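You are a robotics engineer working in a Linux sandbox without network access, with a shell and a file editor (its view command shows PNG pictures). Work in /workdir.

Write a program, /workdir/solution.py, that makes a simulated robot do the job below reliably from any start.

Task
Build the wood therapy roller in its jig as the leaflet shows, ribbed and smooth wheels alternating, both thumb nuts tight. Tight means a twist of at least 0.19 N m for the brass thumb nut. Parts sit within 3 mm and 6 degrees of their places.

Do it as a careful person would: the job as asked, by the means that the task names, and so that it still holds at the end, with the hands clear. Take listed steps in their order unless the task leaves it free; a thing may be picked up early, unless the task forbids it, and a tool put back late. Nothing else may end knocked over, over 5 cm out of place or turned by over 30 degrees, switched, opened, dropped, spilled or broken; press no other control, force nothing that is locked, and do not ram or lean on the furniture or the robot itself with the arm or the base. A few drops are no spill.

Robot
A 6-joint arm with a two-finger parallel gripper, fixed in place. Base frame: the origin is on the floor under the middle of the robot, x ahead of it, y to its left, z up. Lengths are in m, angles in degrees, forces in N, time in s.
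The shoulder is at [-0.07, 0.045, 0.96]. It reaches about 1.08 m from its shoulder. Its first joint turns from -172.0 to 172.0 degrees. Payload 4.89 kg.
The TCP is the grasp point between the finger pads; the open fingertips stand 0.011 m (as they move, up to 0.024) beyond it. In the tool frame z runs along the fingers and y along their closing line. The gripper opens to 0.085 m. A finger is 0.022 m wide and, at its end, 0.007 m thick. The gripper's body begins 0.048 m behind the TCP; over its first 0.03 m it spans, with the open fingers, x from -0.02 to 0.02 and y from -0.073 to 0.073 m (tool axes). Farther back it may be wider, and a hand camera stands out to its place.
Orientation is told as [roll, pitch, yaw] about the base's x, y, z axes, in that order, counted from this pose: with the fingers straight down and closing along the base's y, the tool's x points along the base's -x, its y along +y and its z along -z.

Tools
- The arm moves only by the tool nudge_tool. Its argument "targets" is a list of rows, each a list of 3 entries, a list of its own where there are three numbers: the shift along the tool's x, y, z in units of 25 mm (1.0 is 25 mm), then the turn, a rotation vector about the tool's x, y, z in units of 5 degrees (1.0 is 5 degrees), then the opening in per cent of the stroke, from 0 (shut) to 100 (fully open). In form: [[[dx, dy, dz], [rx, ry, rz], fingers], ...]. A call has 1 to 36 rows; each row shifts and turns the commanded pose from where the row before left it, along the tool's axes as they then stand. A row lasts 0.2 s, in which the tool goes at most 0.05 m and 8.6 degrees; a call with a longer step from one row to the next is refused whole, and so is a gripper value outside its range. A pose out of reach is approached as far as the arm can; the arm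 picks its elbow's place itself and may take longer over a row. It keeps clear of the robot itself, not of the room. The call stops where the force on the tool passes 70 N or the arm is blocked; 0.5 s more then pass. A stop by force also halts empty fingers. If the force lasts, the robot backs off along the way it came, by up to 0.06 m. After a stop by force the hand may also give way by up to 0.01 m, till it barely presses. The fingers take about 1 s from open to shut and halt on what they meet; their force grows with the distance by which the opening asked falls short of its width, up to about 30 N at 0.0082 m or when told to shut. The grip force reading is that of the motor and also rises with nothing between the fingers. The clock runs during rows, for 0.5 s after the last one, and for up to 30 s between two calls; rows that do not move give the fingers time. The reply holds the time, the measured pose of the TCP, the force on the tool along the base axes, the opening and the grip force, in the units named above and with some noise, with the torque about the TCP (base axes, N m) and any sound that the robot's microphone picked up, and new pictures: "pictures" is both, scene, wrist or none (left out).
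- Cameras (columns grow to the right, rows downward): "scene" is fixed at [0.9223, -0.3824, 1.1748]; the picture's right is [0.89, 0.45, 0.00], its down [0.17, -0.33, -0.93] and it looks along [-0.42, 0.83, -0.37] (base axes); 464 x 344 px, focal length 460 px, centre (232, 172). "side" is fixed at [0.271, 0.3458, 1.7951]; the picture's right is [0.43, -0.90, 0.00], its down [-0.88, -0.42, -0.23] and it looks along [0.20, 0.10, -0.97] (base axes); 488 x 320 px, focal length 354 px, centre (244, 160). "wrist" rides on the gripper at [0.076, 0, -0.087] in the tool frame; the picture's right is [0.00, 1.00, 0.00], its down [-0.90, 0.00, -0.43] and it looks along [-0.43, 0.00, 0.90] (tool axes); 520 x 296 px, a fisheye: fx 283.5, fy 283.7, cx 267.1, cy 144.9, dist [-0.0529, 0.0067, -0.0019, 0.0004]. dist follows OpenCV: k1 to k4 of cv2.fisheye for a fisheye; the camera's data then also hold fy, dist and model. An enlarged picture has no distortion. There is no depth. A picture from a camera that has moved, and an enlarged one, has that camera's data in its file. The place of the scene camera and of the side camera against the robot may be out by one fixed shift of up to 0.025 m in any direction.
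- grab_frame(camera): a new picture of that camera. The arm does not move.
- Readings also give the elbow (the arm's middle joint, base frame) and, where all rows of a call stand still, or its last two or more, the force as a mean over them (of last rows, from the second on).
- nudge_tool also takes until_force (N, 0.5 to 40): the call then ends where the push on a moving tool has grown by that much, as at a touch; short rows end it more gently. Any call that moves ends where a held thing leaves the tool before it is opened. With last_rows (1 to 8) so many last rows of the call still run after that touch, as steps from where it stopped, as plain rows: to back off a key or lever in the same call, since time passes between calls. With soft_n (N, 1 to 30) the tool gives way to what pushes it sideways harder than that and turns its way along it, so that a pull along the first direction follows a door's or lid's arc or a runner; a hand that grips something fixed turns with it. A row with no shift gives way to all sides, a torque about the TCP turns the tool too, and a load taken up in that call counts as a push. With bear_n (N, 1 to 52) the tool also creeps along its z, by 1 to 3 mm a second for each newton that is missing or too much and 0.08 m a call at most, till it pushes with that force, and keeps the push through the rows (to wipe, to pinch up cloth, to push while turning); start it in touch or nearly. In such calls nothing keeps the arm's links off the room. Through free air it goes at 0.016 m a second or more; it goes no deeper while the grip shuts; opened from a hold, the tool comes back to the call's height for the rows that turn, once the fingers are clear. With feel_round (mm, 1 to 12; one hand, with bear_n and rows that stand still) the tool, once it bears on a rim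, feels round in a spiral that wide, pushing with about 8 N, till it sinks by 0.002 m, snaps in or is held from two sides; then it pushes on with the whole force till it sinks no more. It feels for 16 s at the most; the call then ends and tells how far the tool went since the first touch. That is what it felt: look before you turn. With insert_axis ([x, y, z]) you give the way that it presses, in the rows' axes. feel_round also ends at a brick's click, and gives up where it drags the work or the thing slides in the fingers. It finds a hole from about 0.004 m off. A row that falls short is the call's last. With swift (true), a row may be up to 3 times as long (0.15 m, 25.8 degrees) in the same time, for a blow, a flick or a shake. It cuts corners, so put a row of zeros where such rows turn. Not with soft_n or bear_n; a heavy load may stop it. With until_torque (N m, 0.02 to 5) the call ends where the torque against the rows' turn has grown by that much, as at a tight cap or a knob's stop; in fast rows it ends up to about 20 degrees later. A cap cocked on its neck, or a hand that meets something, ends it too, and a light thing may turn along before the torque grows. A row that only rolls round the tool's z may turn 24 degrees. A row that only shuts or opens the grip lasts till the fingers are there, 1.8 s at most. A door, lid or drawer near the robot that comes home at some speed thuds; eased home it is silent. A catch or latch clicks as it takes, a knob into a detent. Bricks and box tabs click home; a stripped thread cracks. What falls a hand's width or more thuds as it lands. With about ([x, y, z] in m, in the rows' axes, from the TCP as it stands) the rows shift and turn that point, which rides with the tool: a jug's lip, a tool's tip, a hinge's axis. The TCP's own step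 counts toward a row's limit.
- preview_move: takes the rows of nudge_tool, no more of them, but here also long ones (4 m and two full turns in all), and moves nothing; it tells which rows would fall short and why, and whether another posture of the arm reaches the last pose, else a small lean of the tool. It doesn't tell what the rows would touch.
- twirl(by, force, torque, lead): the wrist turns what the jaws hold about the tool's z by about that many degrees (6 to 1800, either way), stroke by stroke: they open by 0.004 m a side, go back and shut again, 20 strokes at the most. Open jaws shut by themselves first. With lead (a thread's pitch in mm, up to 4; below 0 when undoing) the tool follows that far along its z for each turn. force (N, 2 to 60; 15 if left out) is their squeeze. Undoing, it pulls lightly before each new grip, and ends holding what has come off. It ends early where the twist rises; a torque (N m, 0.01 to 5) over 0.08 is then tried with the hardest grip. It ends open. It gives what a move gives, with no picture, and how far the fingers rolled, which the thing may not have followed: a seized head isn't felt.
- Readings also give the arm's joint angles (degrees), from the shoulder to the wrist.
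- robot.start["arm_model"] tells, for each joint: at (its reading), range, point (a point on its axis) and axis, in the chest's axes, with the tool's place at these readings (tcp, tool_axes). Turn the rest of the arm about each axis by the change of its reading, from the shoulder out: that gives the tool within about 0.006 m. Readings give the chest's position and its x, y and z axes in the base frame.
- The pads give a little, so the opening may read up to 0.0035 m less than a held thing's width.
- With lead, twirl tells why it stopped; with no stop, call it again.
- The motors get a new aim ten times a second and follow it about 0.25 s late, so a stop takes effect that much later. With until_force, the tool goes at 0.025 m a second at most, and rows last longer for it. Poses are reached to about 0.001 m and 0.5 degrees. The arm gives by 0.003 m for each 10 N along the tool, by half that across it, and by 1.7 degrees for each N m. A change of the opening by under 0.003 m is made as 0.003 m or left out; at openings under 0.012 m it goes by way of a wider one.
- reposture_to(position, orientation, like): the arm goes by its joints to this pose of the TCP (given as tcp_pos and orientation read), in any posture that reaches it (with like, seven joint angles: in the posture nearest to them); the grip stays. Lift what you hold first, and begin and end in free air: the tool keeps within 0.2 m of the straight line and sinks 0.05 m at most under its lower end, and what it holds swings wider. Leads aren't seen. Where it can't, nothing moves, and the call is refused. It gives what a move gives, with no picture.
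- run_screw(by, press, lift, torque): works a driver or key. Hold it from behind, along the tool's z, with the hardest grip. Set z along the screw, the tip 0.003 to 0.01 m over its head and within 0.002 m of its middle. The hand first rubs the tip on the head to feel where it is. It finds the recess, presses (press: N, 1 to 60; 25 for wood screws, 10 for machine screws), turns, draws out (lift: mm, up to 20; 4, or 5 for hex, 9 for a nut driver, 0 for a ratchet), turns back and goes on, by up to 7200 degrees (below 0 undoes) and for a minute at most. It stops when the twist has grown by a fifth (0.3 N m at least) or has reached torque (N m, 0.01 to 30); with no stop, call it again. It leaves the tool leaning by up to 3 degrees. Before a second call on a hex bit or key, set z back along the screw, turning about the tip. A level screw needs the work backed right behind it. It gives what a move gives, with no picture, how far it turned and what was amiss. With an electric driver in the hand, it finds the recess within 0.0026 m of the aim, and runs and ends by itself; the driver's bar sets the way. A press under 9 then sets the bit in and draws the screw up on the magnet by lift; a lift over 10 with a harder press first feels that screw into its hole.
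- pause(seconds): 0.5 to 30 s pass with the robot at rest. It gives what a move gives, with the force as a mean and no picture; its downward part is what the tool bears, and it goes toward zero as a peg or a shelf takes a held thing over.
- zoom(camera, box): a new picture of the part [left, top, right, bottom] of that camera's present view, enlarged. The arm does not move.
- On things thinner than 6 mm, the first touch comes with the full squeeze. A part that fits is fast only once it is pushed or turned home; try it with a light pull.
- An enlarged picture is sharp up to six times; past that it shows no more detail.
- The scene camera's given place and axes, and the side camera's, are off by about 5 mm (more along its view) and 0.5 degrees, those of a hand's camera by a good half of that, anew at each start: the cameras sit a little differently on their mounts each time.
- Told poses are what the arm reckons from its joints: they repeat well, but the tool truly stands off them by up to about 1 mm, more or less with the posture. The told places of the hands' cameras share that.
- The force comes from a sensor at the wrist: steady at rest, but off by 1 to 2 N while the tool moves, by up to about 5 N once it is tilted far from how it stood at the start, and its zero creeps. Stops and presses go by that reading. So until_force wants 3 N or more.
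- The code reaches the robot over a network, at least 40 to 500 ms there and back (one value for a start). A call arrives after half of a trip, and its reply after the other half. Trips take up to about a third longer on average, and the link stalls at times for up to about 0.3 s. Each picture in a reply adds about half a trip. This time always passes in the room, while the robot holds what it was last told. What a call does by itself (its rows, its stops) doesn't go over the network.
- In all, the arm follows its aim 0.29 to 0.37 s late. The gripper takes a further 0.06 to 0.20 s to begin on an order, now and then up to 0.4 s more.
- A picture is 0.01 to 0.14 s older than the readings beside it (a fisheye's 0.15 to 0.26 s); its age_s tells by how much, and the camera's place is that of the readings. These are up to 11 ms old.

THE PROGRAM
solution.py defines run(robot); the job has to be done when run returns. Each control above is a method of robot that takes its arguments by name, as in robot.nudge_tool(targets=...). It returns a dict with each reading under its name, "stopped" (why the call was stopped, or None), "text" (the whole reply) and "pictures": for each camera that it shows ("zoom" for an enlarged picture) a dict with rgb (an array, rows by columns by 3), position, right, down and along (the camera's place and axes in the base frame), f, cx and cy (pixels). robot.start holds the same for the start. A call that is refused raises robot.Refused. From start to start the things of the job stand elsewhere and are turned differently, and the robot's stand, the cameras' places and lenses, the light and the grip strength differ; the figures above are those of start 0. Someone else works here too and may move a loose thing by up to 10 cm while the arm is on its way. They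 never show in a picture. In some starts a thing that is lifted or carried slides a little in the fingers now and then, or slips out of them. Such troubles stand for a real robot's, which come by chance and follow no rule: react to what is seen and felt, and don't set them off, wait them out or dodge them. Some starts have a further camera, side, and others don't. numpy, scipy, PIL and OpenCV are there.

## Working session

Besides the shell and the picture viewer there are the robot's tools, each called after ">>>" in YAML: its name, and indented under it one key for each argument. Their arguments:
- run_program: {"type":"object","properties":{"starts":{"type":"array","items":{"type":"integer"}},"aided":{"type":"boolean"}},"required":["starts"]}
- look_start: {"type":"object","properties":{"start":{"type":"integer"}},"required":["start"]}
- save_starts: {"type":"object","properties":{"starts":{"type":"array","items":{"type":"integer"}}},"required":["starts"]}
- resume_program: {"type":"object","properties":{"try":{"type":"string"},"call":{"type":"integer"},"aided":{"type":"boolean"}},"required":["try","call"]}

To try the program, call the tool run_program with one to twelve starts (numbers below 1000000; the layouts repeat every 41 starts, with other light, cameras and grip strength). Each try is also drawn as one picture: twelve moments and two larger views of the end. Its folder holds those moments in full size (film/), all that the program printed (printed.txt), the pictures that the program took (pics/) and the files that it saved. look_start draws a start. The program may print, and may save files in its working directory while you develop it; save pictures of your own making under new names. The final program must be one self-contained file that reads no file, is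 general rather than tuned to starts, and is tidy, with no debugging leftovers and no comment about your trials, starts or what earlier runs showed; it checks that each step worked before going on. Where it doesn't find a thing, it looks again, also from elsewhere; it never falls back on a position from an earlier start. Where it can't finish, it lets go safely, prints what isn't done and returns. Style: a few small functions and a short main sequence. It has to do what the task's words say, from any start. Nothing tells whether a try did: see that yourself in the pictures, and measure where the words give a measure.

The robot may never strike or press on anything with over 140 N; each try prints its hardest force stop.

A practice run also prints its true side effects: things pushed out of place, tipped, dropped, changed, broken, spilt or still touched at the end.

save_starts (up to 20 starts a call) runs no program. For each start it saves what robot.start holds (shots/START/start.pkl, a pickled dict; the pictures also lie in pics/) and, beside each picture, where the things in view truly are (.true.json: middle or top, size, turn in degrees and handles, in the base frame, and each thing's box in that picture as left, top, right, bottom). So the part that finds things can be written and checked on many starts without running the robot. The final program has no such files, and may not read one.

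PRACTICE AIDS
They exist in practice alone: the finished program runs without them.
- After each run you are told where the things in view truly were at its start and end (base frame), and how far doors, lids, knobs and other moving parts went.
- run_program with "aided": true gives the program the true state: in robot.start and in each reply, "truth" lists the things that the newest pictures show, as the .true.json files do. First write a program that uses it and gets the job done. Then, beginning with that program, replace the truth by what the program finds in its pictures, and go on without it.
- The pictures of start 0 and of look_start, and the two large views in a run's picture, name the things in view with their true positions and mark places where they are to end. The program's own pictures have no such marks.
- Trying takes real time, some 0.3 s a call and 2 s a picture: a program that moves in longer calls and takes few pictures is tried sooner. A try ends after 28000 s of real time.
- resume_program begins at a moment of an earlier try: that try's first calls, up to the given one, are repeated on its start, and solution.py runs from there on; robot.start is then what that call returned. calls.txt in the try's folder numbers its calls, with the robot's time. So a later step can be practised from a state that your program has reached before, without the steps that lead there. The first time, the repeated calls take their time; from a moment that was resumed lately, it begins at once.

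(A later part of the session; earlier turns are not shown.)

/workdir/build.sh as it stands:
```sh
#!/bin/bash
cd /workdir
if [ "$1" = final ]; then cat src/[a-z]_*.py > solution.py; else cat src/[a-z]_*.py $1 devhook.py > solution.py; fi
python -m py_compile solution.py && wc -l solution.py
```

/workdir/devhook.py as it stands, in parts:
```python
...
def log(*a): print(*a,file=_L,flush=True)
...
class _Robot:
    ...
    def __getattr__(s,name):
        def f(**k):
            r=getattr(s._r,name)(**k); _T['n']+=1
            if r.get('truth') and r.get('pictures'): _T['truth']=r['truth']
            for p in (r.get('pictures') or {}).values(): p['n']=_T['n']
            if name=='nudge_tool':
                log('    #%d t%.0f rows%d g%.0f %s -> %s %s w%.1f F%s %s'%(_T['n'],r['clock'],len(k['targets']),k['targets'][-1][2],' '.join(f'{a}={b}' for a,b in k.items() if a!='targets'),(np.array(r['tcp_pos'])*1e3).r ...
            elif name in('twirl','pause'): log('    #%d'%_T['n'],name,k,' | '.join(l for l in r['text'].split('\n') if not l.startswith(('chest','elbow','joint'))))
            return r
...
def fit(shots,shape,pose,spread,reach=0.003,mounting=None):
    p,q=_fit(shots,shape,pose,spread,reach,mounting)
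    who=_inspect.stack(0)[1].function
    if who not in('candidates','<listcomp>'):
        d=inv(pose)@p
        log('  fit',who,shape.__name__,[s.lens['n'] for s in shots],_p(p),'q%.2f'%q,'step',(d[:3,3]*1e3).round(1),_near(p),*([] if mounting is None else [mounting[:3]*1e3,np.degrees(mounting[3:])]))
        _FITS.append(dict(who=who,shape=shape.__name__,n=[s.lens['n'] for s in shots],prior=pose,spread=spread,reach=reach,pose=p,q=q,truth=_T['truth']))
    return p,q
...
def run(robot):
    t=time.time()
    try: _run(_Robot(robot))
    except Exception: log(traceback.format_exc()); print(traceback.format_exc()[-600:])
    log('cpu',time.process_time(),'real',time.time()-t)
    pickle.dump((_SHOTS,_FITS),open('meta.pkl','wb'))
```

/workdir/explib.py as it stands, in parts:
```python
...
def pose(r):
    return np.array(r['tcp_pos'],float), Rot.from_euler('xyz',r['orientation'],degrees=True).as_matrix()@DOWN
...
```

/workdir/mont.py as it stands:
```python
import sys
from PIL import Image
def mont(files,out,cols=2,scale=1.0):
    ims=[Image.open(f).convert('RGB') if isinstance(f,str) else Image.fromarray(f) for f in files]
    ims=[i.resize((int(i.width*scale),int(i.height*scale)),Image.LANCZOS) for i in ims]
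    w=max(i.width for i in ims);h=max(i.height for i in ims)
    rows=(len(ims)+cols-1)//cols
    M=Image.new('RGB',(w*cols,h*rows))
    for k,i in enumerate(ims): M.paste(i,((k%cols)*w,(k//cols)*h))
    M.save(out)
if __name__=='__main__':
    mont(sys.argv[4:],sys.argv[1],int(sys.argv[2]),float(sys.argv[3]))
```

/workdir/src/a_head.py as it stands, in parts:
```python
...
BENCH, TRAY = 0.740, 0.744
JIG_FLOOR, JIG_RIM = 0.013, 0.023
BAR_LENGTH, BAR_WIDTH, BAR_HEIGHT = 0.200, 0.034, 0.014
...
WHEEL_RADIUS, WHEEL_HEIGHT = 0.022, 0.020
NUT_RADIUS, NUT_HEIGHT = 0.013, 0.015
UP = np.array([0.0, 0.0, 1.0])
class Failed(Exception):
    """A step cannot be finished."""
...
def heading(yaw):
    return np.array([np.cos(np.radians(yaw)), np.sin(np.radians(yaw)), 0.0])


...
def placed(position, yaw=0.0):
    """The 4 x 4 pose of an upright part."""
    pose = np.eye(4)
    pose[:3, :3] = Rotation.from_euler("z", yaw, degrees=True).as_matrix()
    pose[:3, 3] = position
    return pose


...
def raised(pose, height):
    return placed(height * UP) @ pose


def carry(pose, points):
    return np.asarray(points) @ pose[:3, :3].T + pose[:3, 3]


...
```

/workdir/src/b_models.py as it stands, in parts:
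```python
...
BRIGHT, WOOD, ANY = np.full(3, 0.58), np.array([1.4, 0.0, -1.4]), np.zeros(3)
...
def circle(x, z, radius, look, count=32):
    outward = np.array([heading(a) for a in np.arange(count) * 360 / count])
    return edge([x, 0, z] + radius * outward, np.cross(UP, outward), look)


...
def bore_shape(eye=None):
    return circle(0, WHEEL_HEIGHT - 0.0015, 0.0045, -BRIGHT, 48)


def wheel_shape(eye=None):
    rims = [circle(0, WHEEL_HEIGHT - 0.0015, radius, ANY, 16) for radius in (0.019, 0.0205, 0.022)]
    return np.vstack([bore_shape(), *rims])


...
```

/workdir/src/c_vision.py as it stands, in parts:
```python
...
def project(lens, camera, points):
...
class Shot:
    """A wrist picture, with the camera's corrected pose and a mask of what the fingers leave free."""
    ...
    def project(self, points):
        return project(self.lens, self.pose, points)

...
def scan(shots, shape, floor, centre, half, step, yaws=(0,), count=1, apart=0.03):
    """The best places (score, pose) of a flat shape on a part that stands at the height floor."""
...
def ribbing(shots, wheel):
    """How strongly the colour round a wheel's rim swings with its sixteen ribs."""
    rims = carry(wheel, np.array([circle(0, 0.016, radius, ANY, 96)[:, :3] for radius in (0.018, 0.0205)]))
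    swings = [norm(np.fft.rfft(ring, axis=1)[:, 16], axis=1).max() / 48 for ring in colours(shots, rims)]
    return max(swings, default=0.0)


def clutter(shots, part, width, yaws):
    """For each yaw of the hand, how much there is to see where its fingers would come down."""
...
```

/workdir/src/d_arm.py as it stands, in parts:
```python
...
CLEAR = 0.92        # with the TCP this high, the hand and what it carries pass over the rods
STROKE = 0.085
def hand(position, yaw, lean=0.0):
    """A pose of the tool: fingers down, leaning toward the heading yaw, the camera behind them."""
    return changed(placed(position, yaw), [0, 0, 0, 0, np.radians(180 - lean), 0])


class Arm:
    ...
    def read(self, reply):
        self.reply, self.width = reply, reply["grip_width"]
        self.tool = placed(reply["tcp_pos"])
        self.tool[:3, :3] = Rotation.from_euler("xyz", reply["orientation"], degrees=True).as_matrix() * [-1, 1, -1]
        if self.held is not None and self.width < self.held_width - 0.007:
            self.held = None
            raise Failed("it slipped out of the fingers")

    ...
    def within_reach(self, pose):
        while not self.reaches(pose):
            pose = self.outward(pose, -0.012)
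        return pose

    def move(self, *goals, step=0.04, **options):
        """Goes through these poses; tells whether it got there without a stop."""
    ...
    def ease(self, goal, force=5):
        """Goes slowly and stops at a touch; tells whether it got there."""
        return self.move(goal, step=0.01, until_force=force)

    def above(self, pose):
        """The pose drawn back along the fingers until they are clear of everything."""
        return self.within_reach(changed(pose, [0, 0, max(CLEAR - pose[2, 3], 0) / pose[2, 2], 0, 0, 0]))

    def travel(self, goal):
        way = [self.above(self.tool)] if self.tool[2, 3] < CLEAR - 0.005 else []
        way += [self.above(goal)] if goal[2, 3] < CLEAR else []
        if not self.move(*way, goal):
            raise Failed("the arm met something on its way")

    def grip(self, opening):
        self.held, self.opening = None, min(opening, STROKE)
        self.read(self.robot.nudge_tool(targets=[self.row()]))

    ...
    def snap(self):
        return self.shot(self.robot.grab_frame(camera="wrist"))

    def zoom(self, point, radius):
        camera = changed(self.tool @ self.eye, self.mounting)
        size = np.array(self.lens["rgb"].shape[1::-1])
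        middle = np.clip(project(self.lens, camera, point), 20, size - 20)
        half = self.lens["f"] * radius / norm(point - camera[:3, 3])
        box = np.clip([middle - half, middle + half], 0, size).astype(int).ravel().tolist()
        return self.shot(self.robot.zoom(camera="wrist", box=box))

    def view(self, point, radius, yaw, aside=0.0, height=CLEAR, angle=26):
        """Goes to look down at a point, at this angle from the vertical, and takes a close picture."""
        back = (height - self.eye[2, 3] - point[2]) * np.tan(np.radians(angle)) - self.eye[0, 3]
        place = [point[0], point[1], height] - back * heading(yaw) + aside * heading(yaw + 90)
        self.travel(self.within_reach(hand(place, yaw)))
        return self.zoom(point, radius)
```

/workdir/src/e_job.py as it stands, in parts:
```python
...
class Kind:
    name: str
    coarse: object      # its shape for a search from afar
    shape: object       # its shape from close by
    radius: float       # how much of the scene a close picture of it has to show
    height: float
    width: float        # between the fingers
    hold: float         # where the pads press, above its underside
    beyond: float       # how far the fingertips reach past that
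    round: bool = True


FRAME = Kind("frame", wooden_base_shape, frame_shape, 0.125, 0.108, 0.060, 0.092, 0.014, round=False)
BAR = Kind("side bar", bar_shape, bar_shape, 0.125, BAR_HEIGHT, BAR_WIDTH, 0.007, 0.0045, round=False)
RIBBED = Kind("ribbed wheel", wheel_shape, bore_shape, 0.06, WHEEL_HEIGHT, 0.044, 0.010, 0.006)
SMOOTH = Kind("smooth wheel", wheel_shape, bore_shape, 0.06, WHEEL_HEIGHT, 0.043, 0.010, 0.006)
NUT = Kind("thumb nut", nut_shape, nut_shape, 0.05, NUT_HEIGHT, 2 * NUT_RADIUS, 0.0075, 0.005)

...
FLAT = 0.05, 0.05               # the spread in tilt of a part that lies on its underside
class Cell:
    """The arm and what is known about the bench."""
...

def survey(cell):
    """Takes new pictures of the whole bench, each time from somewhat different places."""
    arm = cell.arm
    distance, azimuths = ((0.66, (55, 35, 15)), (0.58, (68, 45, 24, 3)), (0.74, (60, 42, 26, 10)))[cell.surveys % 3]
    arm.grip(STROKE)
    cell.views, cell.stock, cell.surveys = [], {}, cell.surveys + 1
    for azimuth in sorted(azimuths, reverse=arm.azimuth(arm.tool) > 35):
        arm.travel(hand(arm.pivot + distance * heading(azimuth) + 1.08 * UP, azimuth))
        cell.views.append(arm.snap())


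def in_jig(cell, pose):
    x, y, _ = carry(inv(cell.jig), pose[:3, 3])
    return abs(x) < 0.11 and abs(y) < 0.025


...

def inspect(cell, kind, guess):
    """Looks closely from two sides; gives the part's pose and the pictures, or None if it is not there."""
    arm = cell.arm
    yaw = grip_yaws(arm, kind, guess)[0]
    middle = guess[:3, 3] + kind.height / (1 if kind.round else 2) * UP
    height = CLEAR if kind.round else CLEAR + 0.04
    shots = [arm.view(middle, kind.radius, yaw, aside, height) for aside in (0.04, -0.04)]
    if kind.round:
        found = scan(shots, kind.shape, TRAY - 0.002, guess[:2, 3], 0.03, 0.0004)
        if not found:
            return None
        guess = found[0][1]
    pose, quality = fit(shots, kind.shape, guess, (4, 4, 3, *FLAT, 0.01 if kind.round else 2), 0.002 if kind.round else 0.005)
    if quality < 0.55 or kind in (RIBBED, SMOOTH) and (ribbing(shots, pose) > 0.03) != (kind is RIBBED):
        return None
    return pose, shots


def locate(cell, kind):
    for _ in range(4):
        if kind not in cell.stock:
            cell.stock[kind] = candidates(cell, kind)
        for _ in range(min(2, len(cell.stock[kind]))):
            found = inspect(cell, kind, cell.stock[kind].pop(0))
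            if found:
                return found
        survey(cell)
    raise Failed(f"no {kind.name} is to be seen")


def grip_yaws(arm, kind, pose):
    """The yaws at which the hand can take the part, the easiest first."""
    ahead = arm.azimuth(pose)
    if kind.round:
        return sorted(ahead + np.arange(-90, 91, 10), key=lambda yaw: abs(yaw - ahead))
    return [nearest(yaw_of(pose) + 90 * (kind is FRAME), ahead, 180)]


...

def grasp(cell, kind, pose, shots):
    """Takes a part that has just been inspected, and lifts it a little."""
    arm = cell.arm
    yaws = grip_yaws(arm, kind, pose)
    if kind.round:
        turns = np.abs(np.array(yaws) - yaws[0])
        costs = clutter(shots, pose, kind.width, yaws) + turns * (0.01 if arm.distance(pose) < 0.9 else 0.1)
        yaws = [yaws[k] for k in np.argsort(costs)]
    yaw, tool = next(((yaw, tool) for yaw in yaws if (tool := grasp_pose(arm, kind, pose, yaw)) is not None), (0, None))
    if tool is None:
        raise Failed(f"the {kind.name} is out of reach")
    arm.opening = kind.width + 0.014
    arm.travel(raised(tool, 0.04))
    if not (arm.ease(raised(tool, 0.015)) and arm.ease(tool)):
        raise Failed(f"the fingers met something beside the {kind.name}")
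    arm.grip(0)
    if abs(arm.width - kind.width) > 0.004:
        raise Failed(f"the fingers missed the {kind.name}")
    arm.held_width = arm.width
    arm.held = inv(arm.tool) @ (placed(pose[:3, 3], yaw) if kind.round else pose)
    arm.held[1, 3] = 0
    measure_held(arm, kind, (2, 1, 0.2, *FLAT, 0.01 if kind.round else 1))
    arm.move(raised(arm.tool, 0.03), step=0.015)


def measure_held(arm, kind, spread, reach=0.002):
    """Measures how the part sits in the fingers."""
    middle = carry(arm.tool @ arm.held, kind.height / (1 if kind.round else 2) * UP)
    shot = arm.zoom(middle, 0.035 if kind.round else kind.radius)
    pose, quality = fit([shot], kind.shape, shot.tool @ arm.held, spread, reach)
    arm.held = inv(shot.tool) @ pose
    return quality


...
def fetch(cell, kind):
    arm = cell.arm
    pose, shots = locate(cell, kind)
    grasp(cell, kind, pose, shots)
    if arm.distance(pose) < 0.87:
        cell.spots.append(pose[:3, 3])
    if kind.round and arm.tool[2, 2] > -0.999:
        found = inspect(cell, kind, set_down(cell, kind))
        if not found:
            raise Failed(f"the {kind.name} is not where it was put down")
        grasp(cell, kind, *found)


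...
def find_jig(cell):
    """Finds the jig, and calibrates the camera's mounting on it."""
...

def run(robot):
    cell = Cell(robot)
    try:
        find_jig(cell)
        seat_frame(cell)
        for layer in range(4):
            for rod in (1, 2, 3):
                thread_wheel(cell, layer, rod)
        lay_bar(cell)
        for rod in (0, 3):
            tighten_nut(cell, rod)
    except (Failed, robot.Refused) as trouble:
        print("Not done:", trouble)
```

```bash
cd /workdir; cut -c1-230 runs/008_start4/log.txt | grep -v '^    #' ; tail -12 runs/008_start4/log.txt | cut -c1-200
```

```text
find_jig
survey
  fit find_jig jig_shape [3, 5, 7, 9, 11, 13] [589.7 382.5 740.0 y21.8 t0.0] q1.00 step [ 0.3 -3.9 -0. ] true roller jig d=[-0.3  0.5] dz=-0.0 yaw22 tilt0 [-2.78  0.    0.42] [-0.   -0.22  0.01]
seat_frame
   candidates [(782, 225), (782, 225), (823, 175), (823, 176), (857, 427), (858, 428), (833, 457), (834, 457), (423, 603), (423, 604)]
  fit inspect frame_shape [15, 17] [781.7 226.1 744.4 y38.0 t0.1] q0.65 step [-0.   0.8  1.9] true roller frame d=[-0.3  1.1] dz=0.4 yaw38 tilt0
  fit measure_held frame_shape [22] [782.2 226.0 744.4 y38.1 t0.0] q0.77 step [ 0.5 -0.7  0.3] true roller frame d=[0.2 0. ] dz=0.4 yaw38 tilt0
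  fit measure_held frame_shape [25] [589.8 381.3 783.2 y-158.5 t0.3] q0.78 step [0.1 0.2 0.4] true roller frame d=[-0.2  0.3] dz=1.2 yaw-158 tilt0
   lower 0.002763385352898551
  fit measure_frame uprights_shape [33, 35] [590.0 382.5 755.5 y-158.3 t0.1] q0.69 step [-0.2  0.1  2.5] true roller frame d=[-0.   0.5] dz=0.5 yaw-158 tilt0
thread_wheel 0 1
   candidates [(370, 555), (475, 555), (422, 712), (550, 723), (800, 159), (840, 192), (881, 224), (893, 699), (266, 555), (422, 503), (328, 598), (422, 608), (370, 660), (473, 645), (887, 156), (263, 906)]
  fit inspect bore_shape [37, 39] [369.6 554.0 745.5 y-0.0 t0.0] q1.00 step [-0.7 -1.4  3.5] true ribbed pale wheel d=[-0.4 -0. ] dz=1.5 yaw-45 tilt0
   ribbing 0.146
   clutter [21. 29. 14. 31.  6. 23.  1. 17.  1.  9.  1.  2.  1.  2.  1.  2.  1.  1.  1.]
  fit measure_held bore_shape [44] [369.7 553.5 745.7 y90.8 t0.0] q1.00 step [-0.4  0.3  0. ] true ribbed pale wheel d=[-0.3 -0.5] dz=1.7 yaw-45 tilt0
  fit measure_held bore_shape [47] [613.1 392.2 884.3 y21.9 t0.8] q1.00 step [-0.9 -0.   0.1] true ribbed pale wheel d=[-0.9  0.2] dz=1.3 yaw-124 tilt0
   lower -0.0021855894410314214
  fit measure_frame uprights_shape [54] [590.0 383.1 755.6 y-158.3 t0.1] q0.64 step [-0.2 -0.5  0.1] true roller frame d=[-0.   1.1] dz=0.6 yaw-158 tilt0
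thread_wheel 0 2
   candidates [(266, 555), (422, 503), (328, 598), (422, 608), (370, 660), (473, 645), (887, 156), (263, 906), (370, 555), (475, 555), (422, 712), (550, 723), (800, 159), (840, 192), (881, 224), (893, 699)]
  fit inspect bore_shape [56, 58] [265.0 553.6 745.6 y-0.0 t0.0] q0.95 step [-0.6 -1.8  3.6] true smooth dark wheel d=[-0.  -0.4] dz=1.6 yaw-45 tilt0
   ribbing 0.013
   clutter [18. 26. 13. 31. 10. 29. 12. 23. 19. 16. 27. 10. 33.  8. 34. 13. 27. 19. 19.]
  fit measure_held bore_shape [63] [264.9 553.7 745.7 y-0.3 t0.8] q1.00 step [0.2 0.4 0. ] true smooth dark wheel d=[-1.1  0.7] dz=1.7 yaw-45 tilt0
  fit measure_held bore_shape [66] [565.2 373.0 883.9 y21.3 t0.0] q1.00 step [-0.  -0.   0.1] true smooth dark wheel d=[-0.8 -0. ] dz=1.9 yaw-23 tilt0
   lower -0.00362829533658815
  fit measure_frame uprights_shape [73] [590.9 383.2 755.7 y-158.6 t0.1] q0.56 step [-0.9  0.2  0. ] true roller frame d=[0.9 1.2] dz=0.7 yaw-159 tilt0
thread_wheel 0 3
  fit inspect bore_shape [75, 77] [474.5 554.0 745.5 y0.0 t0.0] q1.00 step [-0.8 -1.4  3.5] true ribbed pale wheel d=[ 0.5 -0. ] dz=1.5 yaw-45 tilt0
   ribbing 0.154
   clutter [22. 24. 17. 22. 11. 15.  5. 10.  1.  6.  1.  2.  1.  1.  1.  1.  2.  2.  2.]
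  fit measure_held bore_shape [82] [474.3 553.3 745.4 y103.2 t0.5] q1.00 step [-0.5  0.4  0. ] true ribbed pale wheel d=[ 0.3 -0.7] dz=1.4 yaw-41 tilt0
  fit measure_held bore_shape [85] [517.2 353.6 896.2 y21.2 t0.0] q1.00 step [-0.1 -0.   0.1] true ribbed pale wheel d=[-0.8  0.6] dz=1.2 yaw-123 tilt0
   lower -0.0031949888506924706
  fit measure_frame uprights_shape [92] [590.8 383.1 755.8 y-158.5 t0.1] q0.58 step [0.2 0.1 0.1] true roller frame d=[0.8 1.1] dz=0.8 yaw-159 tilt0
thread_wheel 1 1
  fit inspect bore_shape [94, 96] [422.0 501.6 745.4 y-0.0 t0.0] q1.00 step [-1.2 -1.3  3.4] true smooth dark wheel d=[0.  0.6] dz=1.4 yaw-45 tilt0
   ribbing 0.017
   clutter [18. 20. 14. 19.  9. 14.  4.  9.  1.  5.  1.  3.  2.  2.  2.  2.  2.  2.  2.]
  fit measure_held bore_shape [101] [421.4 501.2 745.4 y104.2 t0.0] q1.00 step [-0.   0.4  0.1] true smooth dark wheel d=[-0.6  0.2] dz=1.4 yaw-39 tilt0
  fit measure_held bore_shape [104] [614.6 391.8 884.1 y21.6 t0.4] q1.00 step [-0.2  0.   0.2] true smooth dark wheel d=[-0.4 -0.2] dz=2.1 yaw-122 tilt1
   lower -0.0032621700921399155
  fit measure_frame uprights_shape [111] [591.4 382.9 755.6 y-158.2 t0.1] q0.59 step [-0.5  0.3 -0.2] true roller frame d=[0.4 0.9] dz=0.6 yaw-158 tilt0
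thread_wheel 1 2
  fit inspect bore_shape [113, 115] [422.0 711.1 745.2 y-0.0 t0.0] q1.00 step [-0.8 -1.4  3.2] true ribbed pale wheel d=[0.  0.1] dz=1.2 yaw-45 tilt0
   ribbing 0.142
   clutter [25. 32. 17. 33. 15. 27. 15. 20. 19. 14. 29. 12. 38. 16. 43. 26. 42. 36. 36.]
!! FAILED in thread_wheel : the fingers met something beside the ribbed wheel
cpu 5.956014527 real 273.6905083656311
  fit measure_frame uprights_shape [111] [591.4 382.9 755.6 y-158.2 t0.1] q0.59 step [-0.5  0.3 -0.2] true roller frame d=[0.4 0.9] dz=0.6 yaw-158 tilt0
thread_wheel 1 2
    #112 t228 rows12 g65  -> [365.  691.5 918.8] [-0.2, -0.4, 63.3] w55.1 F[0.2, -0.8, 0.3] 
    #114 t231 rows5 g65  -> [439.2 656.6 920.6] [-0.2, 0.3, 63.3] w55.1 F[-0.9, -1.0, 0.6] 
  fit inspect bore_shape [113, 115] [422.0 711.1 745.2 y-0.0 t0.0] q1.00 step [-0.8 -1.4  3.2] true ribbed pale wheel d=[0.  0.1] dz=1.2 yaw-45 tilt0
   ribbing 0.142
   clutter [25. 32. 17. 33. 15. 27. 15. 20. 19. 14. 29. 12. 38. 16. 43. 26. 42. 36. 36.]
    #116 t236 rows15 g68  -> [422.2 711.4 810.6] [-0.1, 0.2, 2.8] w58.0 F[-0.3, -0.4, 0.6] 
    #117 t238 rows5 g68 until_force=5 -> [422.  711.4 786.2] [-0.1, 0.2, 2.8] w58.0 F[-0.3, -0.5, 0.1] 
    #118 t239 rows4 g68 until_force=5 -> [421.9 711.6 783. ] [-0.1, 0.1, 2.9] w58.0 F[0.4, -0.7, 1.6] stopped in row 2: the force on the tool changed by as much as was asked; the commanded pose now li
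!! FAILED in thread_wheel : the fingers met something beside the ribbed wheel
cpu 5.956014527 real 273.6905083656311
```

View /workdir/runs/008_start4/film.png

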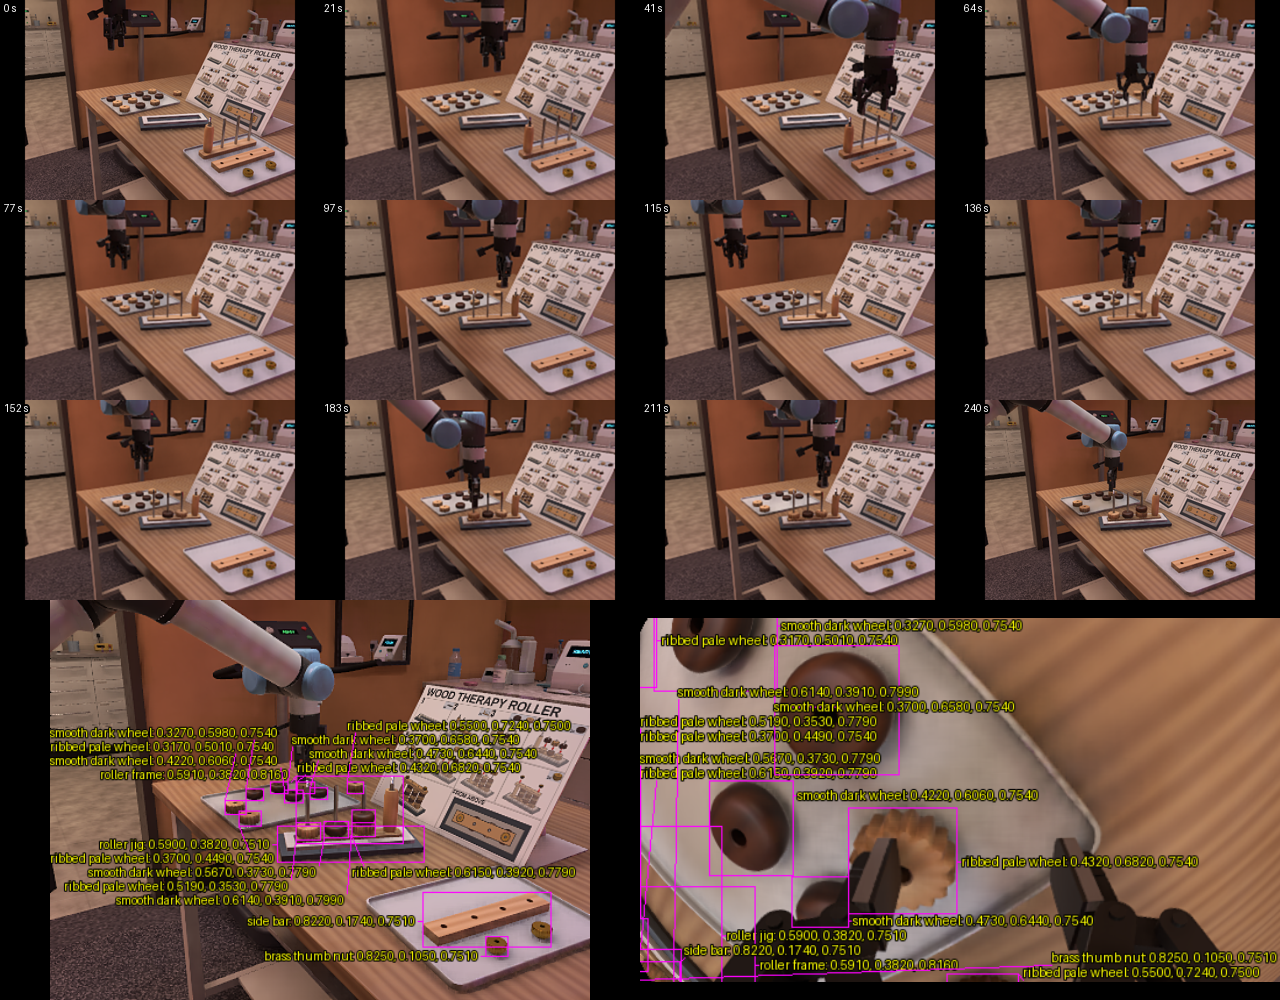

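```bash
cd /workdir && cat > dev.py <<'E'
import glob,pickle,time,cv2,json
exec(''.join(open(f).read() for f in sorted(glob.glob('/workdir/src/[a-z]_*.py'))))
from mont import mont
np.set_printoptions(precision=2,suppress=True,linewidth=170)
def old(s,mounting=np.zeros(6),width=0.085):
    T=np.eye(4);T[:3,3],T[:3,:3]=s['pose']; return Shot(s,mounting,T,width)
def load(run): return pickle.load(open(f'/workdir/runs/{run}/shots.pkl','rb'))
class Run:
    def __init__(s,name):
        s.dir=glob.glob(f'/workdir/runs/{name}')[0]; s.meta,s.fits=pickle.load(open(s.dir+'/meta.pkl','rb'))
    def shot(s,n):
        m=s.meta[n]; f=glob.glob(s.dir+'/pics/%03d_*.png'%n)[0]
        return Shot(dict(m,rgb=cv2.imread(f)[...,::-1].copy()),m['mounting'],m['tool'],m['width'])
def draw(shot,shape=None,pose=None):
    im=shot.lens['rgb'].copy(); 
    cs,_=cv2.findContours(shot.free.astype(np.uint8),cv2.RETR_LIST,cv2.CHAIN_APPROX_SIMPLE); cv2.drawContours(im,cs,-1,(255,255,0),1)
    if shape:
        r=shape(carry(np.linalg.inv(pose),shot.pose[:3,3]))
        for q in shot.project(carry(pose,r[:,:3])): cv2.circle(im,(int(round(q[0]*16)),int(round(q[1]*16))),14,(0,255,0),-1,cv2.LINE_AA,4)
    return im
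if __name__=='__main__':
    import sys
    R=Run(sys.argv[1]); ims=[]
    for n in map(int,sys.argv[4:]):
        F=[f for f in R.fits if n in f['n']]
        ims.append(draw(R.shot(n),globals()[F[-1]['shape']],F[-1]['pose']) if F else draw(R.shot(n)))
    mont(ims,'tmp/a.png',int(sys.argv[2]),float(sys.argv[3]))
E
python dev.py 008_start4 4 0.7 37 39 56 58 25 26 48 54; ls -l --time-style=full-iso runs/008_start4/pics/*.png | awk '{print $7,$9}' | sed 's/\..* .*\// /' | head -50 | tr '\n' ';'
```

```text
00:00:00 000_scene.png;00:00:00 000_side.png;00:00:00 000_wrist.png;00:00:00 003_wrist.png;00:00:00 006_wrist.png;00:00:00 008_wrist.png;00:00:00 011_zoom.png;00:00:00 013_zoom.png;00:00:00 016_zoom.png;00:00:00 019_zoom.png;00:00:00 021_zoom.png;00:00:00 028_zoom.png;00:00:00 032_zoom.png;00:00:00 033_wrist.png;00:00:00 042_zoom.png;00:00:00 044_zoom.png;00:00:00 047_zoom.png;00:00:00 049_zoom.png;00:00:00 056_zoom.png;00:00:00 060_zoom.png;00:00:00 061_wrist.png;00:00:00 068_zoom.png;00:00:00 071_zoom.png;00:00:00 073_zoom.png;00:00:00 080_zoom.png;00:00:00 084_zoom.png;00:00:00 085_wrist.png;00:00:00 092_zoom.png;00:00:00 094_zoom.png;00:00:00 097_zoom.png;00:00:00 103_zoom.png;00:00:00 107_zoom.png;00:00:00 108_wrist.png;00:00:00 115_zoom.png;00:00:00 117_zoom.png;00:00:00 119_zoom.png;00:00:00 125_zoom.png;00:00:00 129_zoom.png;00:00:00 130_wrist.png;00:00:00 137_zoom.png;00:00:00 139_zoom.png;00:00:00 141_zoom.png;Traceback (most recent call last):
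  File "/workdir/dev.py", line 26, in <module>
    ims.append(draw(R.shot(n),globals()[F[-1]['shape']],F[-1]['pose']) if F else draw(R.shot(n)))
                    ~~~~~~^^^
  File "/workdir/dev.py", line 12, in shot
    m=s.meta[n]; f=glob.glob(s.dir+'/pics/%03d_*.png'%n)[0]
                   ~~~~~~~~~~~~~~~~~~~~~~~~~~~~~~~~~~~~~^^^
IndexError: list index out of range
```

View /workdir/tmp/a.png

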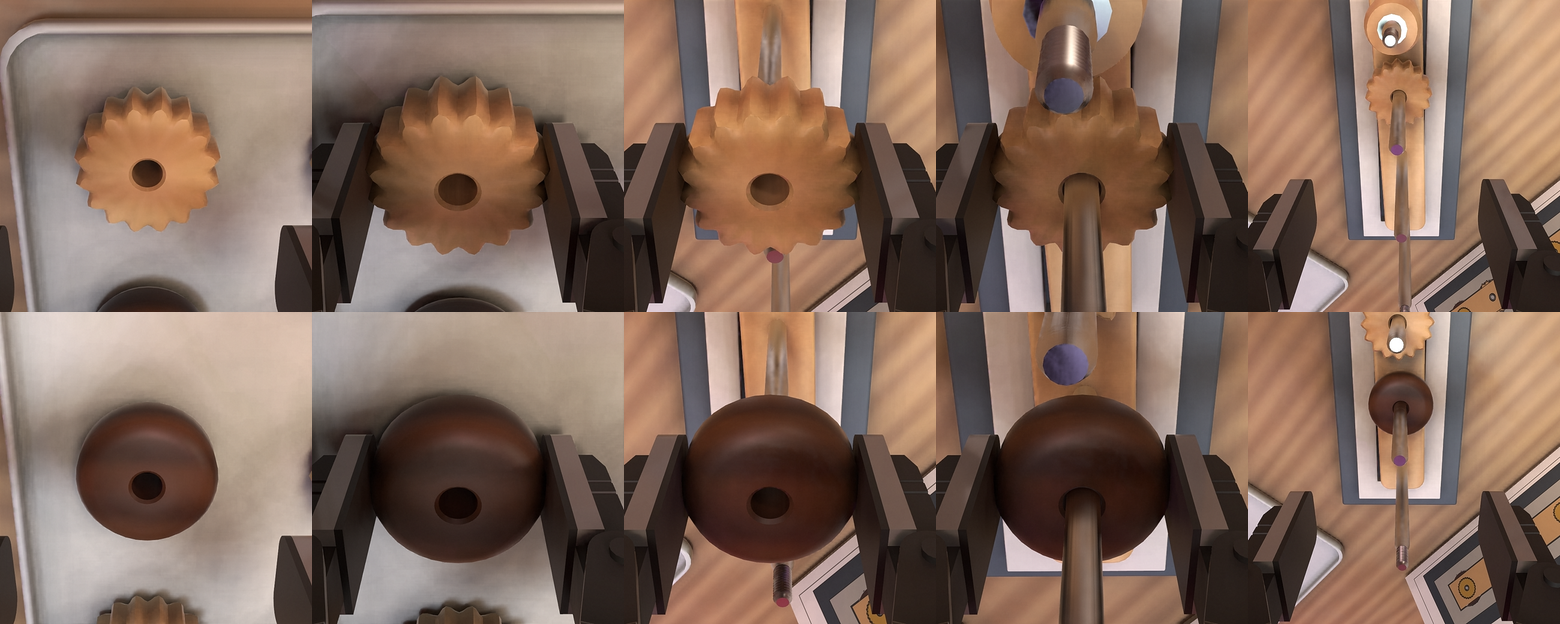

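```bash
cd /workdir && head -8 runs/008_start4/calls.txt | cut -c1-200; sed -i "s#f=glob.glob(s.dir+'/pics/%03d_\*.png'%n)\[0\]#f=[p for p in sorted(glob.glob(s.dir+'/pics/*.png')) if '/000_' not in p][sorted(s.meta).index(n)]#" dev.py && python dev.py 008_start4 4 0.7 37 39 56 58 25 26 48 54
```

```text
1 1.1 s nudge_tool
2 4.2 s nudge_tool
3 4.7 s grab_frame
4 7.6 s nudge_tool
5 8.0 s grab_frame
6 10.9 s nudge_tool
7 11.4 s grab_frame
8 16.1 s nudge_tool
```

View /workdir/tmp/a.png

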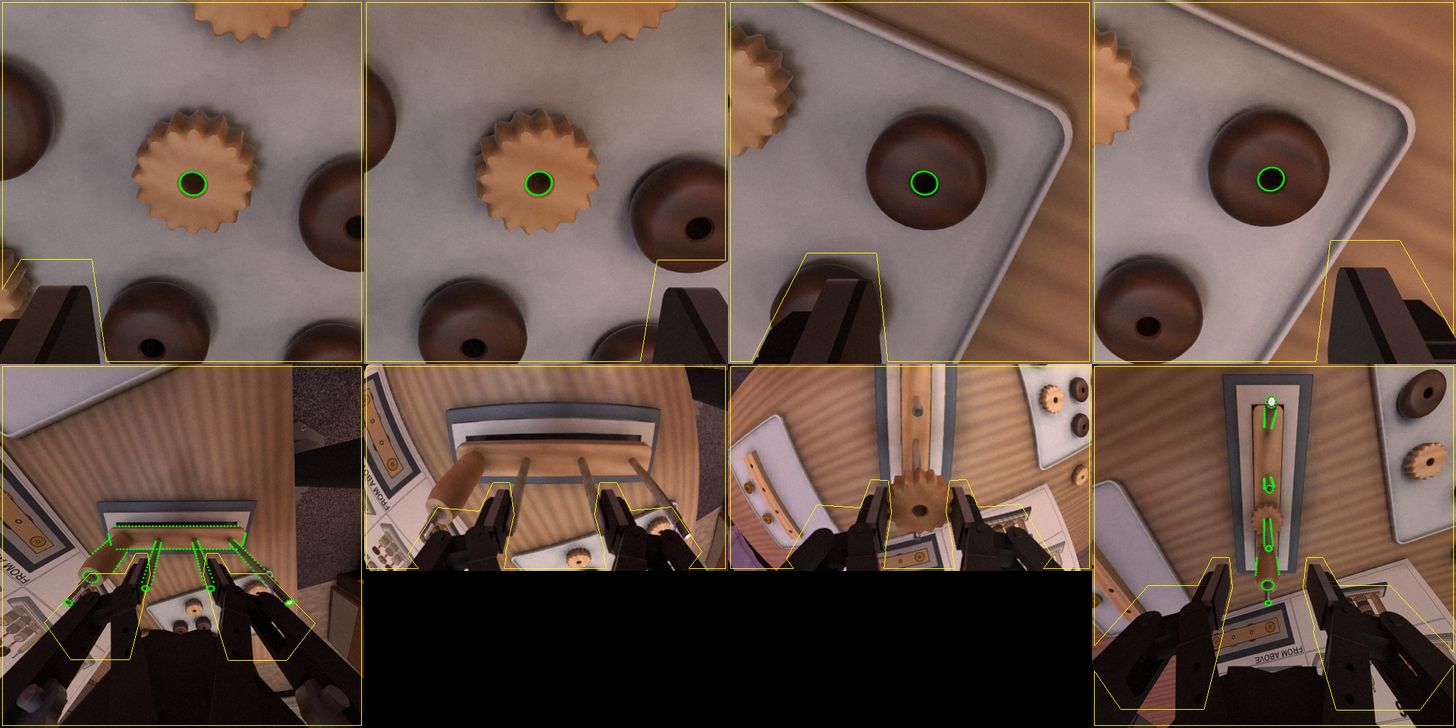

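```bash
cd /workdir && sed -n '/^seat_frame/,/^thread_wheel 0 3/p' runs/008_start4/log.txt | grep -v -e candidates -e clutter -e ribbing | cut -c1-150 | sed -n '6,48p'
```

```text
    #19 t43 rows5 g87 until_force=5 -> [781.5 226.5 856.4] [-0.1, -0.1, -52.2] w74.5 F[0.0, -0.4, 0.4] 
    #20 t45 rows4 g87 until_force=5 -> [782.4 225.7 840.7] [0.0, -0.1, -52.2] w74.5 F[-0.2, -0.3, 0.2] 
    #21 t48 rows1 g0  -> [782.2 225.6 840.8] [-0.1, -0.1, -52.3] w60.1 F[-0.3, -0.4, -0.1] 
  fit measure_held frame_shape [22] [782.2 226.0 744.4 y38.1 t0.0] q0.77 step [ 0.5 -0.7  0.3] true roller frame d=[0.2 0. ] dz=0.4 yaw38 tilt0
    #23 t51 rows5 g0  -> [782.1 225.8 870.4] [0.0, -0.1, -52.2] w60.1 F[0.0, -0.4, -2.7] 
    #24 t58 rows30 g0  -> [589.6 381.1 879. ] [-0.2, -0.1, 111.4] w60.1 F[-0.1, -0.6, -1.9] 
  fit measure_held frame_shape [25] [589.8 381.3 783.2 y-158.5 t0.3] q0.78 step [0.1 0.2 0.4] true roller frame d=[-0.2  0.3] dz=1.2 yaw-158 tilt0
    #27 t61 rows4 g0 until_force=5 -> [590.3 383.3 866.6] [-0.1, -0.1, 111.9] w60.1 F[0.0, -0.6, -1.6] 
    #28 t62 rows2 g0 until_force=5 -> [589.2 382.8 860.2] [-0.1, -0.1, 111.9] w60.1 F[0.0, -0.6, -2.0] 
    #29 t64 rows4 g0 until_force=6 -> [589.8 381.9 851.4] [0.0, -0.1, 111.4] w60.1 F[0.1, -0.5, -2.1] stopped in row 4: the force on the tool changed 
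   lower 0.002763385352898551
    #30 t66 rows1 g85  -> [589.9 382.  851.6] [0.0, -0.1, 111.4] w72.0 F[0.2, -0.6, 0.1] 
    #31 t68 rows4 g85  -> [589.9 382.1 919.8] [0.0, -0.1, 111.4] w72.4 F[-0.2, -0.5, -0.3] 
    #32 t70 rows4 g85  -> [564.6 337.  959.8] [-0.1, -0.2, 111.9] w72.0 F[0.2, -0.3, 0.1] 
    #34 t72 rows5 g85  -> [639.3 366.3 960.2] [0.0, -0.2, 111.9] w72.0 F[0.0, -0.8, 0.0] 
  fit measure_frame uprights_shape [33, 35] [590.0 382.5 755.5 y-158.3 t0.1] q0.69 step [-0.2  0.1  2.5] true roller frame d=[-0.   0.5] dz=0.5 yaw-15
thread_wheel 0 1
    #36 t77 rows12 g85  -> [314.3 538.8 918.2] [-0.1, 0.3, 60.6] w72.0 F[0.5, -0.7, 0.0] 
    #38 t80 rows5 g85  -> [384.3 497.9 920.4] [-0.1, 0.0, 61.1] w72.0 F[-0.6, -0.5, -0.3] 
  fit inspect bore_shape [37, 39] [369.6 554.0 745.5 y-0.0 t0.0] q1.00 step [-0.7 -1.4  3.5] true ribbed pale wheel d=[-0.4 -0. ] dz=1.5 yaw-45 tilt0
    #40 t84 rows10 g68  -> [369.3 553.8 811.5] [-0.1, -0.2, 90.7] w58.0 F[0.4, -0.6, 0.3] 
    #41 t86 rows5 g68 until_force=5 -> [369.7 554.  786.1] [-0.1, -0.2, 90.7] w58.0 F[0.0, -0.6, 0.2] 
    #42 t88 rows4 g68 until_force=5 -> [370.  554.1 770.5] [0.4, 0.5, 90.7] w58.0 F[0.5, -0.4, 0.4] 
    #43 t90 rows1 g0  -> [370.  554.1 770.7] [0.4, 0.5, 90.7] w43.2 F[0.5, -0.8, 0.3] 
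  fit measure_held bore_shape [44] [369.7 553.5 745.7 y90.8 t0.0] q1.00 step [-0.4  0.3  0. ] true ribbed pale wheel d=[-0.3 -0.5] dz=1.7 yaw-45 tilt0
    #45 t93 rows5 g0  -> [369.9 554.2 800.5] [0.4, 0.5, 90.7] w43.2 F[-0.1, -0.7, -0.5] 
    #46 t97 rows17 g0  -> [614.9 392.1 909.2] [0.7, 0.3, 21.9] w42.1 F[0.4, -0.6, 0.1] 
  fit measure_held bore_shape [47] [613.1 392.2 884.3 y21.9 t0.8] q1.00 step [-0.9 -0.   0.1] true ribbed pale wheel d=[-0.9  0.2] dz=1.3 yaw-124 tilt
    #49 t101 rows4 g0 until_force=5 -> [614.8 392.5 896.7] [0.2, 0.4, 21.4] w42.1 F[0.5, -0.5, -0.1] 
    #50 t102 rows2 g0 until_force=5 -> [615.8 391.8 890.5] [0.7, 0.3, 21.4] w42.1 F[0.4, -0.4, 0.0] 
    #51 t106 rows9 g0 until_force=6 -> [616.  392.  824.5] [0.7, 0.3, 21.9] w42.1 F[0.3, -0.5, 0.0] 
   lower -0.0021855894410314214
    #52 t108 rows1 g66  -> [615.9 392.1 824.4] [0.2, 0.4, 21.9] w56.2 F[-0.2, -0.6, 0.5] 
    #53 t110 rows5 g66  -> [616.6 391.4 920.2] [0.2, 0.4, 21.9] w56.2 F[-0.1, -0.4, -0.4] 
  fit measure_frame uprights_shape [54] [590.0 383.1 755.6 y-158.3 t0.1] q0.64 step [-0.2 -0.5  0.1] true roller frame d=[-0.   1.1] dz=0.6 yaw-158 ti
thread_wheel 0 2
    #55 t115 rows13 g66  -> [214.3 530.  921.7] [0.3, -0.2, 69.5] w56.2 F[0.5, -0.9, 0.2] 
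    #57 t117 rows4 g66  -> [288.1 501.1 919.6] [0.1, 0.3, 69.5] w56.2 F[-0.2, -0.5, 0.1] 
  fit inspect bore_shape [56, 58] [265.0 553.6 745.6 y-0.0 t0.0] q0.95 step [-0.6 -1.8  3.6] true smooth dark wheel d=[-0.  -0.4] dz=1.6 yaw-45 tilt0
    #59 t122 rows16 g67  -> [265.9 554.2 811.2] [0.3, -0.1, -0.2] w56.2 F[0.3, -0.6, 0.1] 
    #60 t125 rows5 g67 until_force=5 -> [264.6 553.6 786.4] [-0.2, -0.1, -0.2] w56.2 F[0.0, -0.6, 0.1] 
    #61 t127 rows4 g67 until_force=5 -> [264.6 553.5 771.4] [-0.2, -0.1, -0.2] w56.2 F[0.3, -0.4, 0.0] 
    #62 t129 rows1 g0  -> [265.1 553.1 771.6] [0.1, 0.0, -0.3] w42.5 F[0.2, -0.6, -0.1] 
```

```bash
cd /workdir && python - <<'E'
s=open('src/a_head.py').read().replace('JIG_FLOOR, JIG_RIM = 0.013','JIG_FLOOR, JIG_RIM = 0.015'); open('src/a_head.py','w').write(s)
s=open('src/b_models.py').read().replace('circle(0, WHEEL_HEIGHT - 0.0015, 0.0045, -BRIGHT, 48)','circle(0, WHEEL_HEIGHT, 0.0045, -BRIGHT, 48)').replace('circle(0, WHEEL_HEIGHT - 0.0015, radius','circle(0, WHEEL_HEIGHT, radius'); open('src/b_models.py','w').write(s)
s=open('src/d_arm.py').read().replace('half = self.lens["f"] * radius / norm(point - camera[:3, 3])','half = min(self.lens["f"] * radius / norm(point - camera[:3, 3]), 145)'); open('src/d_arm.py','w').write(s)
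s=open('src/e_job.py').read()
a=s.index('def survey'); b=s.index('def in_jig')
s=s[:a]+'''def survey(cell):
    """Takes new pictures of the whole bench, each time from somewhat different places."""
    arm = cell.arm
    shift = (0, 8, -8)[cell.surveys % 3]
    stations = sorted([(60, 0.54), (48, 0.70), (30, 0.54), (18, 0.68)], reverse=arm.azimuth(arm.tool) > 40)
    cell.views, cell.stock, cell.surveys = [], {}, cell.surveys + 1
    for azimuth, distance in stations:
        arm.travel(hand(arm.pivot + distance * heading(azimuth + shift) + 1.08 * UP, azimuth + shift), STROKE)
        cell.views.append(arm.snap())


'''+s[b:]
a=s.index('def inspect'); b=s.index('def locate')
s=s[:a]+'''def match(kind, shot, guess):
    """The part's pose in a close picture, near a guess; None if it is not there."""
    if kind.round:
        found = scan([shot], kind.shape, guess[2, 3], guess[:2, 3], 0.03, 0.0004)
        guess = found[0][1] if found else guess
    spread, reach = ((2, 2, 0.1, *FLAT, 0.01), 0.001) if kind.round else ((4, 4, 2, *FLAT, 2), 0.005)
    pose, quality = fit([shot], kind.shape, guess, spread, reach)
    return pose if quality > 0.55 else None


def inspect(cell, kind, guess):
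    """Looks closely from above; gives the part's pose and the picture, or None if it is not there."""
    arm = cell.arm
    yaw = grip_yaws(arm, kind, guess)[0]
    height, angle = (CLEAR, 12) if kind.round else (CLEAR + 0.04, 22)
    shot = arm.view(carry(guess, kind.middle), kind.radius, yaw, height=height, angle=angle)
    pose = match(kind, shot, guess)
    if pose is None or kind in (RIBBED, SMOOTH) and (ribbing([shot], pose) > 0.05) != (kind is RIBBED):
        return None
    return pose, shot


'''+s[b:]
s=s.replace('''    height: float
''','''    middle: tuple       # the point that such a picture is aimed at
''').replace('0.125, 0.108, 0.060','0.125, (0, 0, 0.04), 0.060').replace('0.125, BAR_HEIGHT,','0.125, (0, 0, BAR_HEIGHT),').replace('0.06, WHEEL_HEIGHT,','0.06, (0, 0, WHEEL_HEIGHT),').replace('0.05, NUT_HEIGHT,','0.05, (0, 0, NUT_HEIGHT),')
s=s.replace('def grasp(cell, kind, pose, shots):','def grasp(cell, kind, pose, shot):').replace('clutter(shots, pose','clutter([shot], pose')
a=s.index('    arm.opening = kind.width + 0.014'); b=s.index('    if not (arm.ease(raised(tool, 0.015))')
s=s[:a]+'''    arm.travel(raised(tool, 0.05), kind.width + 0.014)
    closer = arm.zoom(carry(pose, kind.middle), kind.radius)
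    seen = match(kind, closer, pose)
    if seen is None or norm(seen[:3, 3] - pose[:3, 3]) > 0.006:
        raise Failed(f"the {kind.name} has been moved")
    seen, _ = fit([shot, closer], kind.shape, pose, (3, 3, 3, *FLAT, 0.01 if kind.round else 1), 0.003)
    tool, pose = placed(seen[:3, 3] - pose[:3, 3]) @ tool, seen
'''+s[b:]
s=s.replace('''    measure_held(arm, kind, (2, 1, 0.2, *FLAT, 0.01 if kind.round else 1))
    arm.move(raised(arm.tool, 0.03), step=0.015)
''','''    measure_held(arm, kind, (2, 1, 0.2, *FLAT, 0.01 if kind.round else 1))
    arm.move(raised(arm.tool, 0.03), step=0.015)
    return pose
''')
s=s.replace("middle = carry(arm.tool @ arm.held, kind.height / (1 if kind.round else 2) * UP)","middle = carry(arm.tool @ arm.held, kind.middle)")
s=s.replace('''    pose, shots = locate(cell, kind)
    grasp(cell, kind, pose, shots)
''','''    pose = grasp(cell, kind, *locate(cell, kind))
''')
s=s.replace('''    arm.snap()
    arm.ease(raised(target, entry + 0.008) @ inv(arm.held))
    arm.ease(raised(target, entry + 0.002) @ inv(arm.held))
''','''    arm.ease(raised(target, entry + 0.003) @ inv(arm.held))
''')
a=s.index('def run(robot)')
s=s[:a]+'''def attempt(cell, step, *arguments):
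    for tries_left in range(4, -1, -1):
        try:
            return step(cell, *arguments)
        except Failed:
            if not tries_left or cell.arm.held is not None:
                raise
            cell.arm.grip(max(cell.arm.opening, cell.arm.held_width + 0.012))
            survey(cell)


def run(robot):
    cell = Cell(robot)
    try:
        find_jig(cell)
        attempt(cell, seat_frame)
        for layer in range(4):
            for rod in (1, 2, 3):
                attempt(cell, thread_wheel, layer, rod)
        attempt(cell, lay_bar)
        for rod in (0, 3):
            attempt(cell, tighten_nut, rod)
    except (Failed, robot.Refused) as trouble:
        print("Not done:", trouble)
'''
open('src/e_job.py','w').write(s)
s=open('src/d_arm.py').read()
a=s.index('    def travel'); b=s.index('    def grip')
s=s[:a]+'''    def travel(self, goal, opening=None):
        """Goes up, across and down; empty fingers take the opening once they are up."""
        way = [self.above(goal), goal] if goal[2, 3] < CLEAR else [goal]
        arrived = self.tool[2, 3] > CLEAR - 0.005 or self.move(self.above(self.tool))
        self.opening = self.opening if opening is None else opening
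        if not (arrived and self.move(*way)):
            raise Failed("the arm met something on its way")

'''+s[b:]
s=s.replace("self.travel(self.within_reach(hand(place, yaw)))","self.travel(self.within_reach(hand(place, yaw)), STROKE)")
open('src/d_arm.py','w').write(s)
s=open('devhook.py').read()
s=s.replace("r=getattr(s._r,name)(**k); _T['n']+=1","t0=time.time(); r=getattr(s._r,name)(**k); _T['n']+=1; _T[name]=_T.get(name,0)+time.time()-t0; _T['#'+name]=_T.get('#'+name,0)+1")
s=s.replace("log('cpu',time.process_time(),","log({k:round(v) for k,v in _T.items() if k!='truth'},'cpu',time.process_time(),")
open('devhook.py','w').write(s)
E
cat > x1.py <<'E'
def run(robot):
    cell = Cell(robot)
    find_jig(cell); attempt(cell, seat_frame); attempt(cell, lay_bar); attempt(cell, tighten_nut, 0)
E
./build.sh x1.py
```

```text
850 solution.py
```

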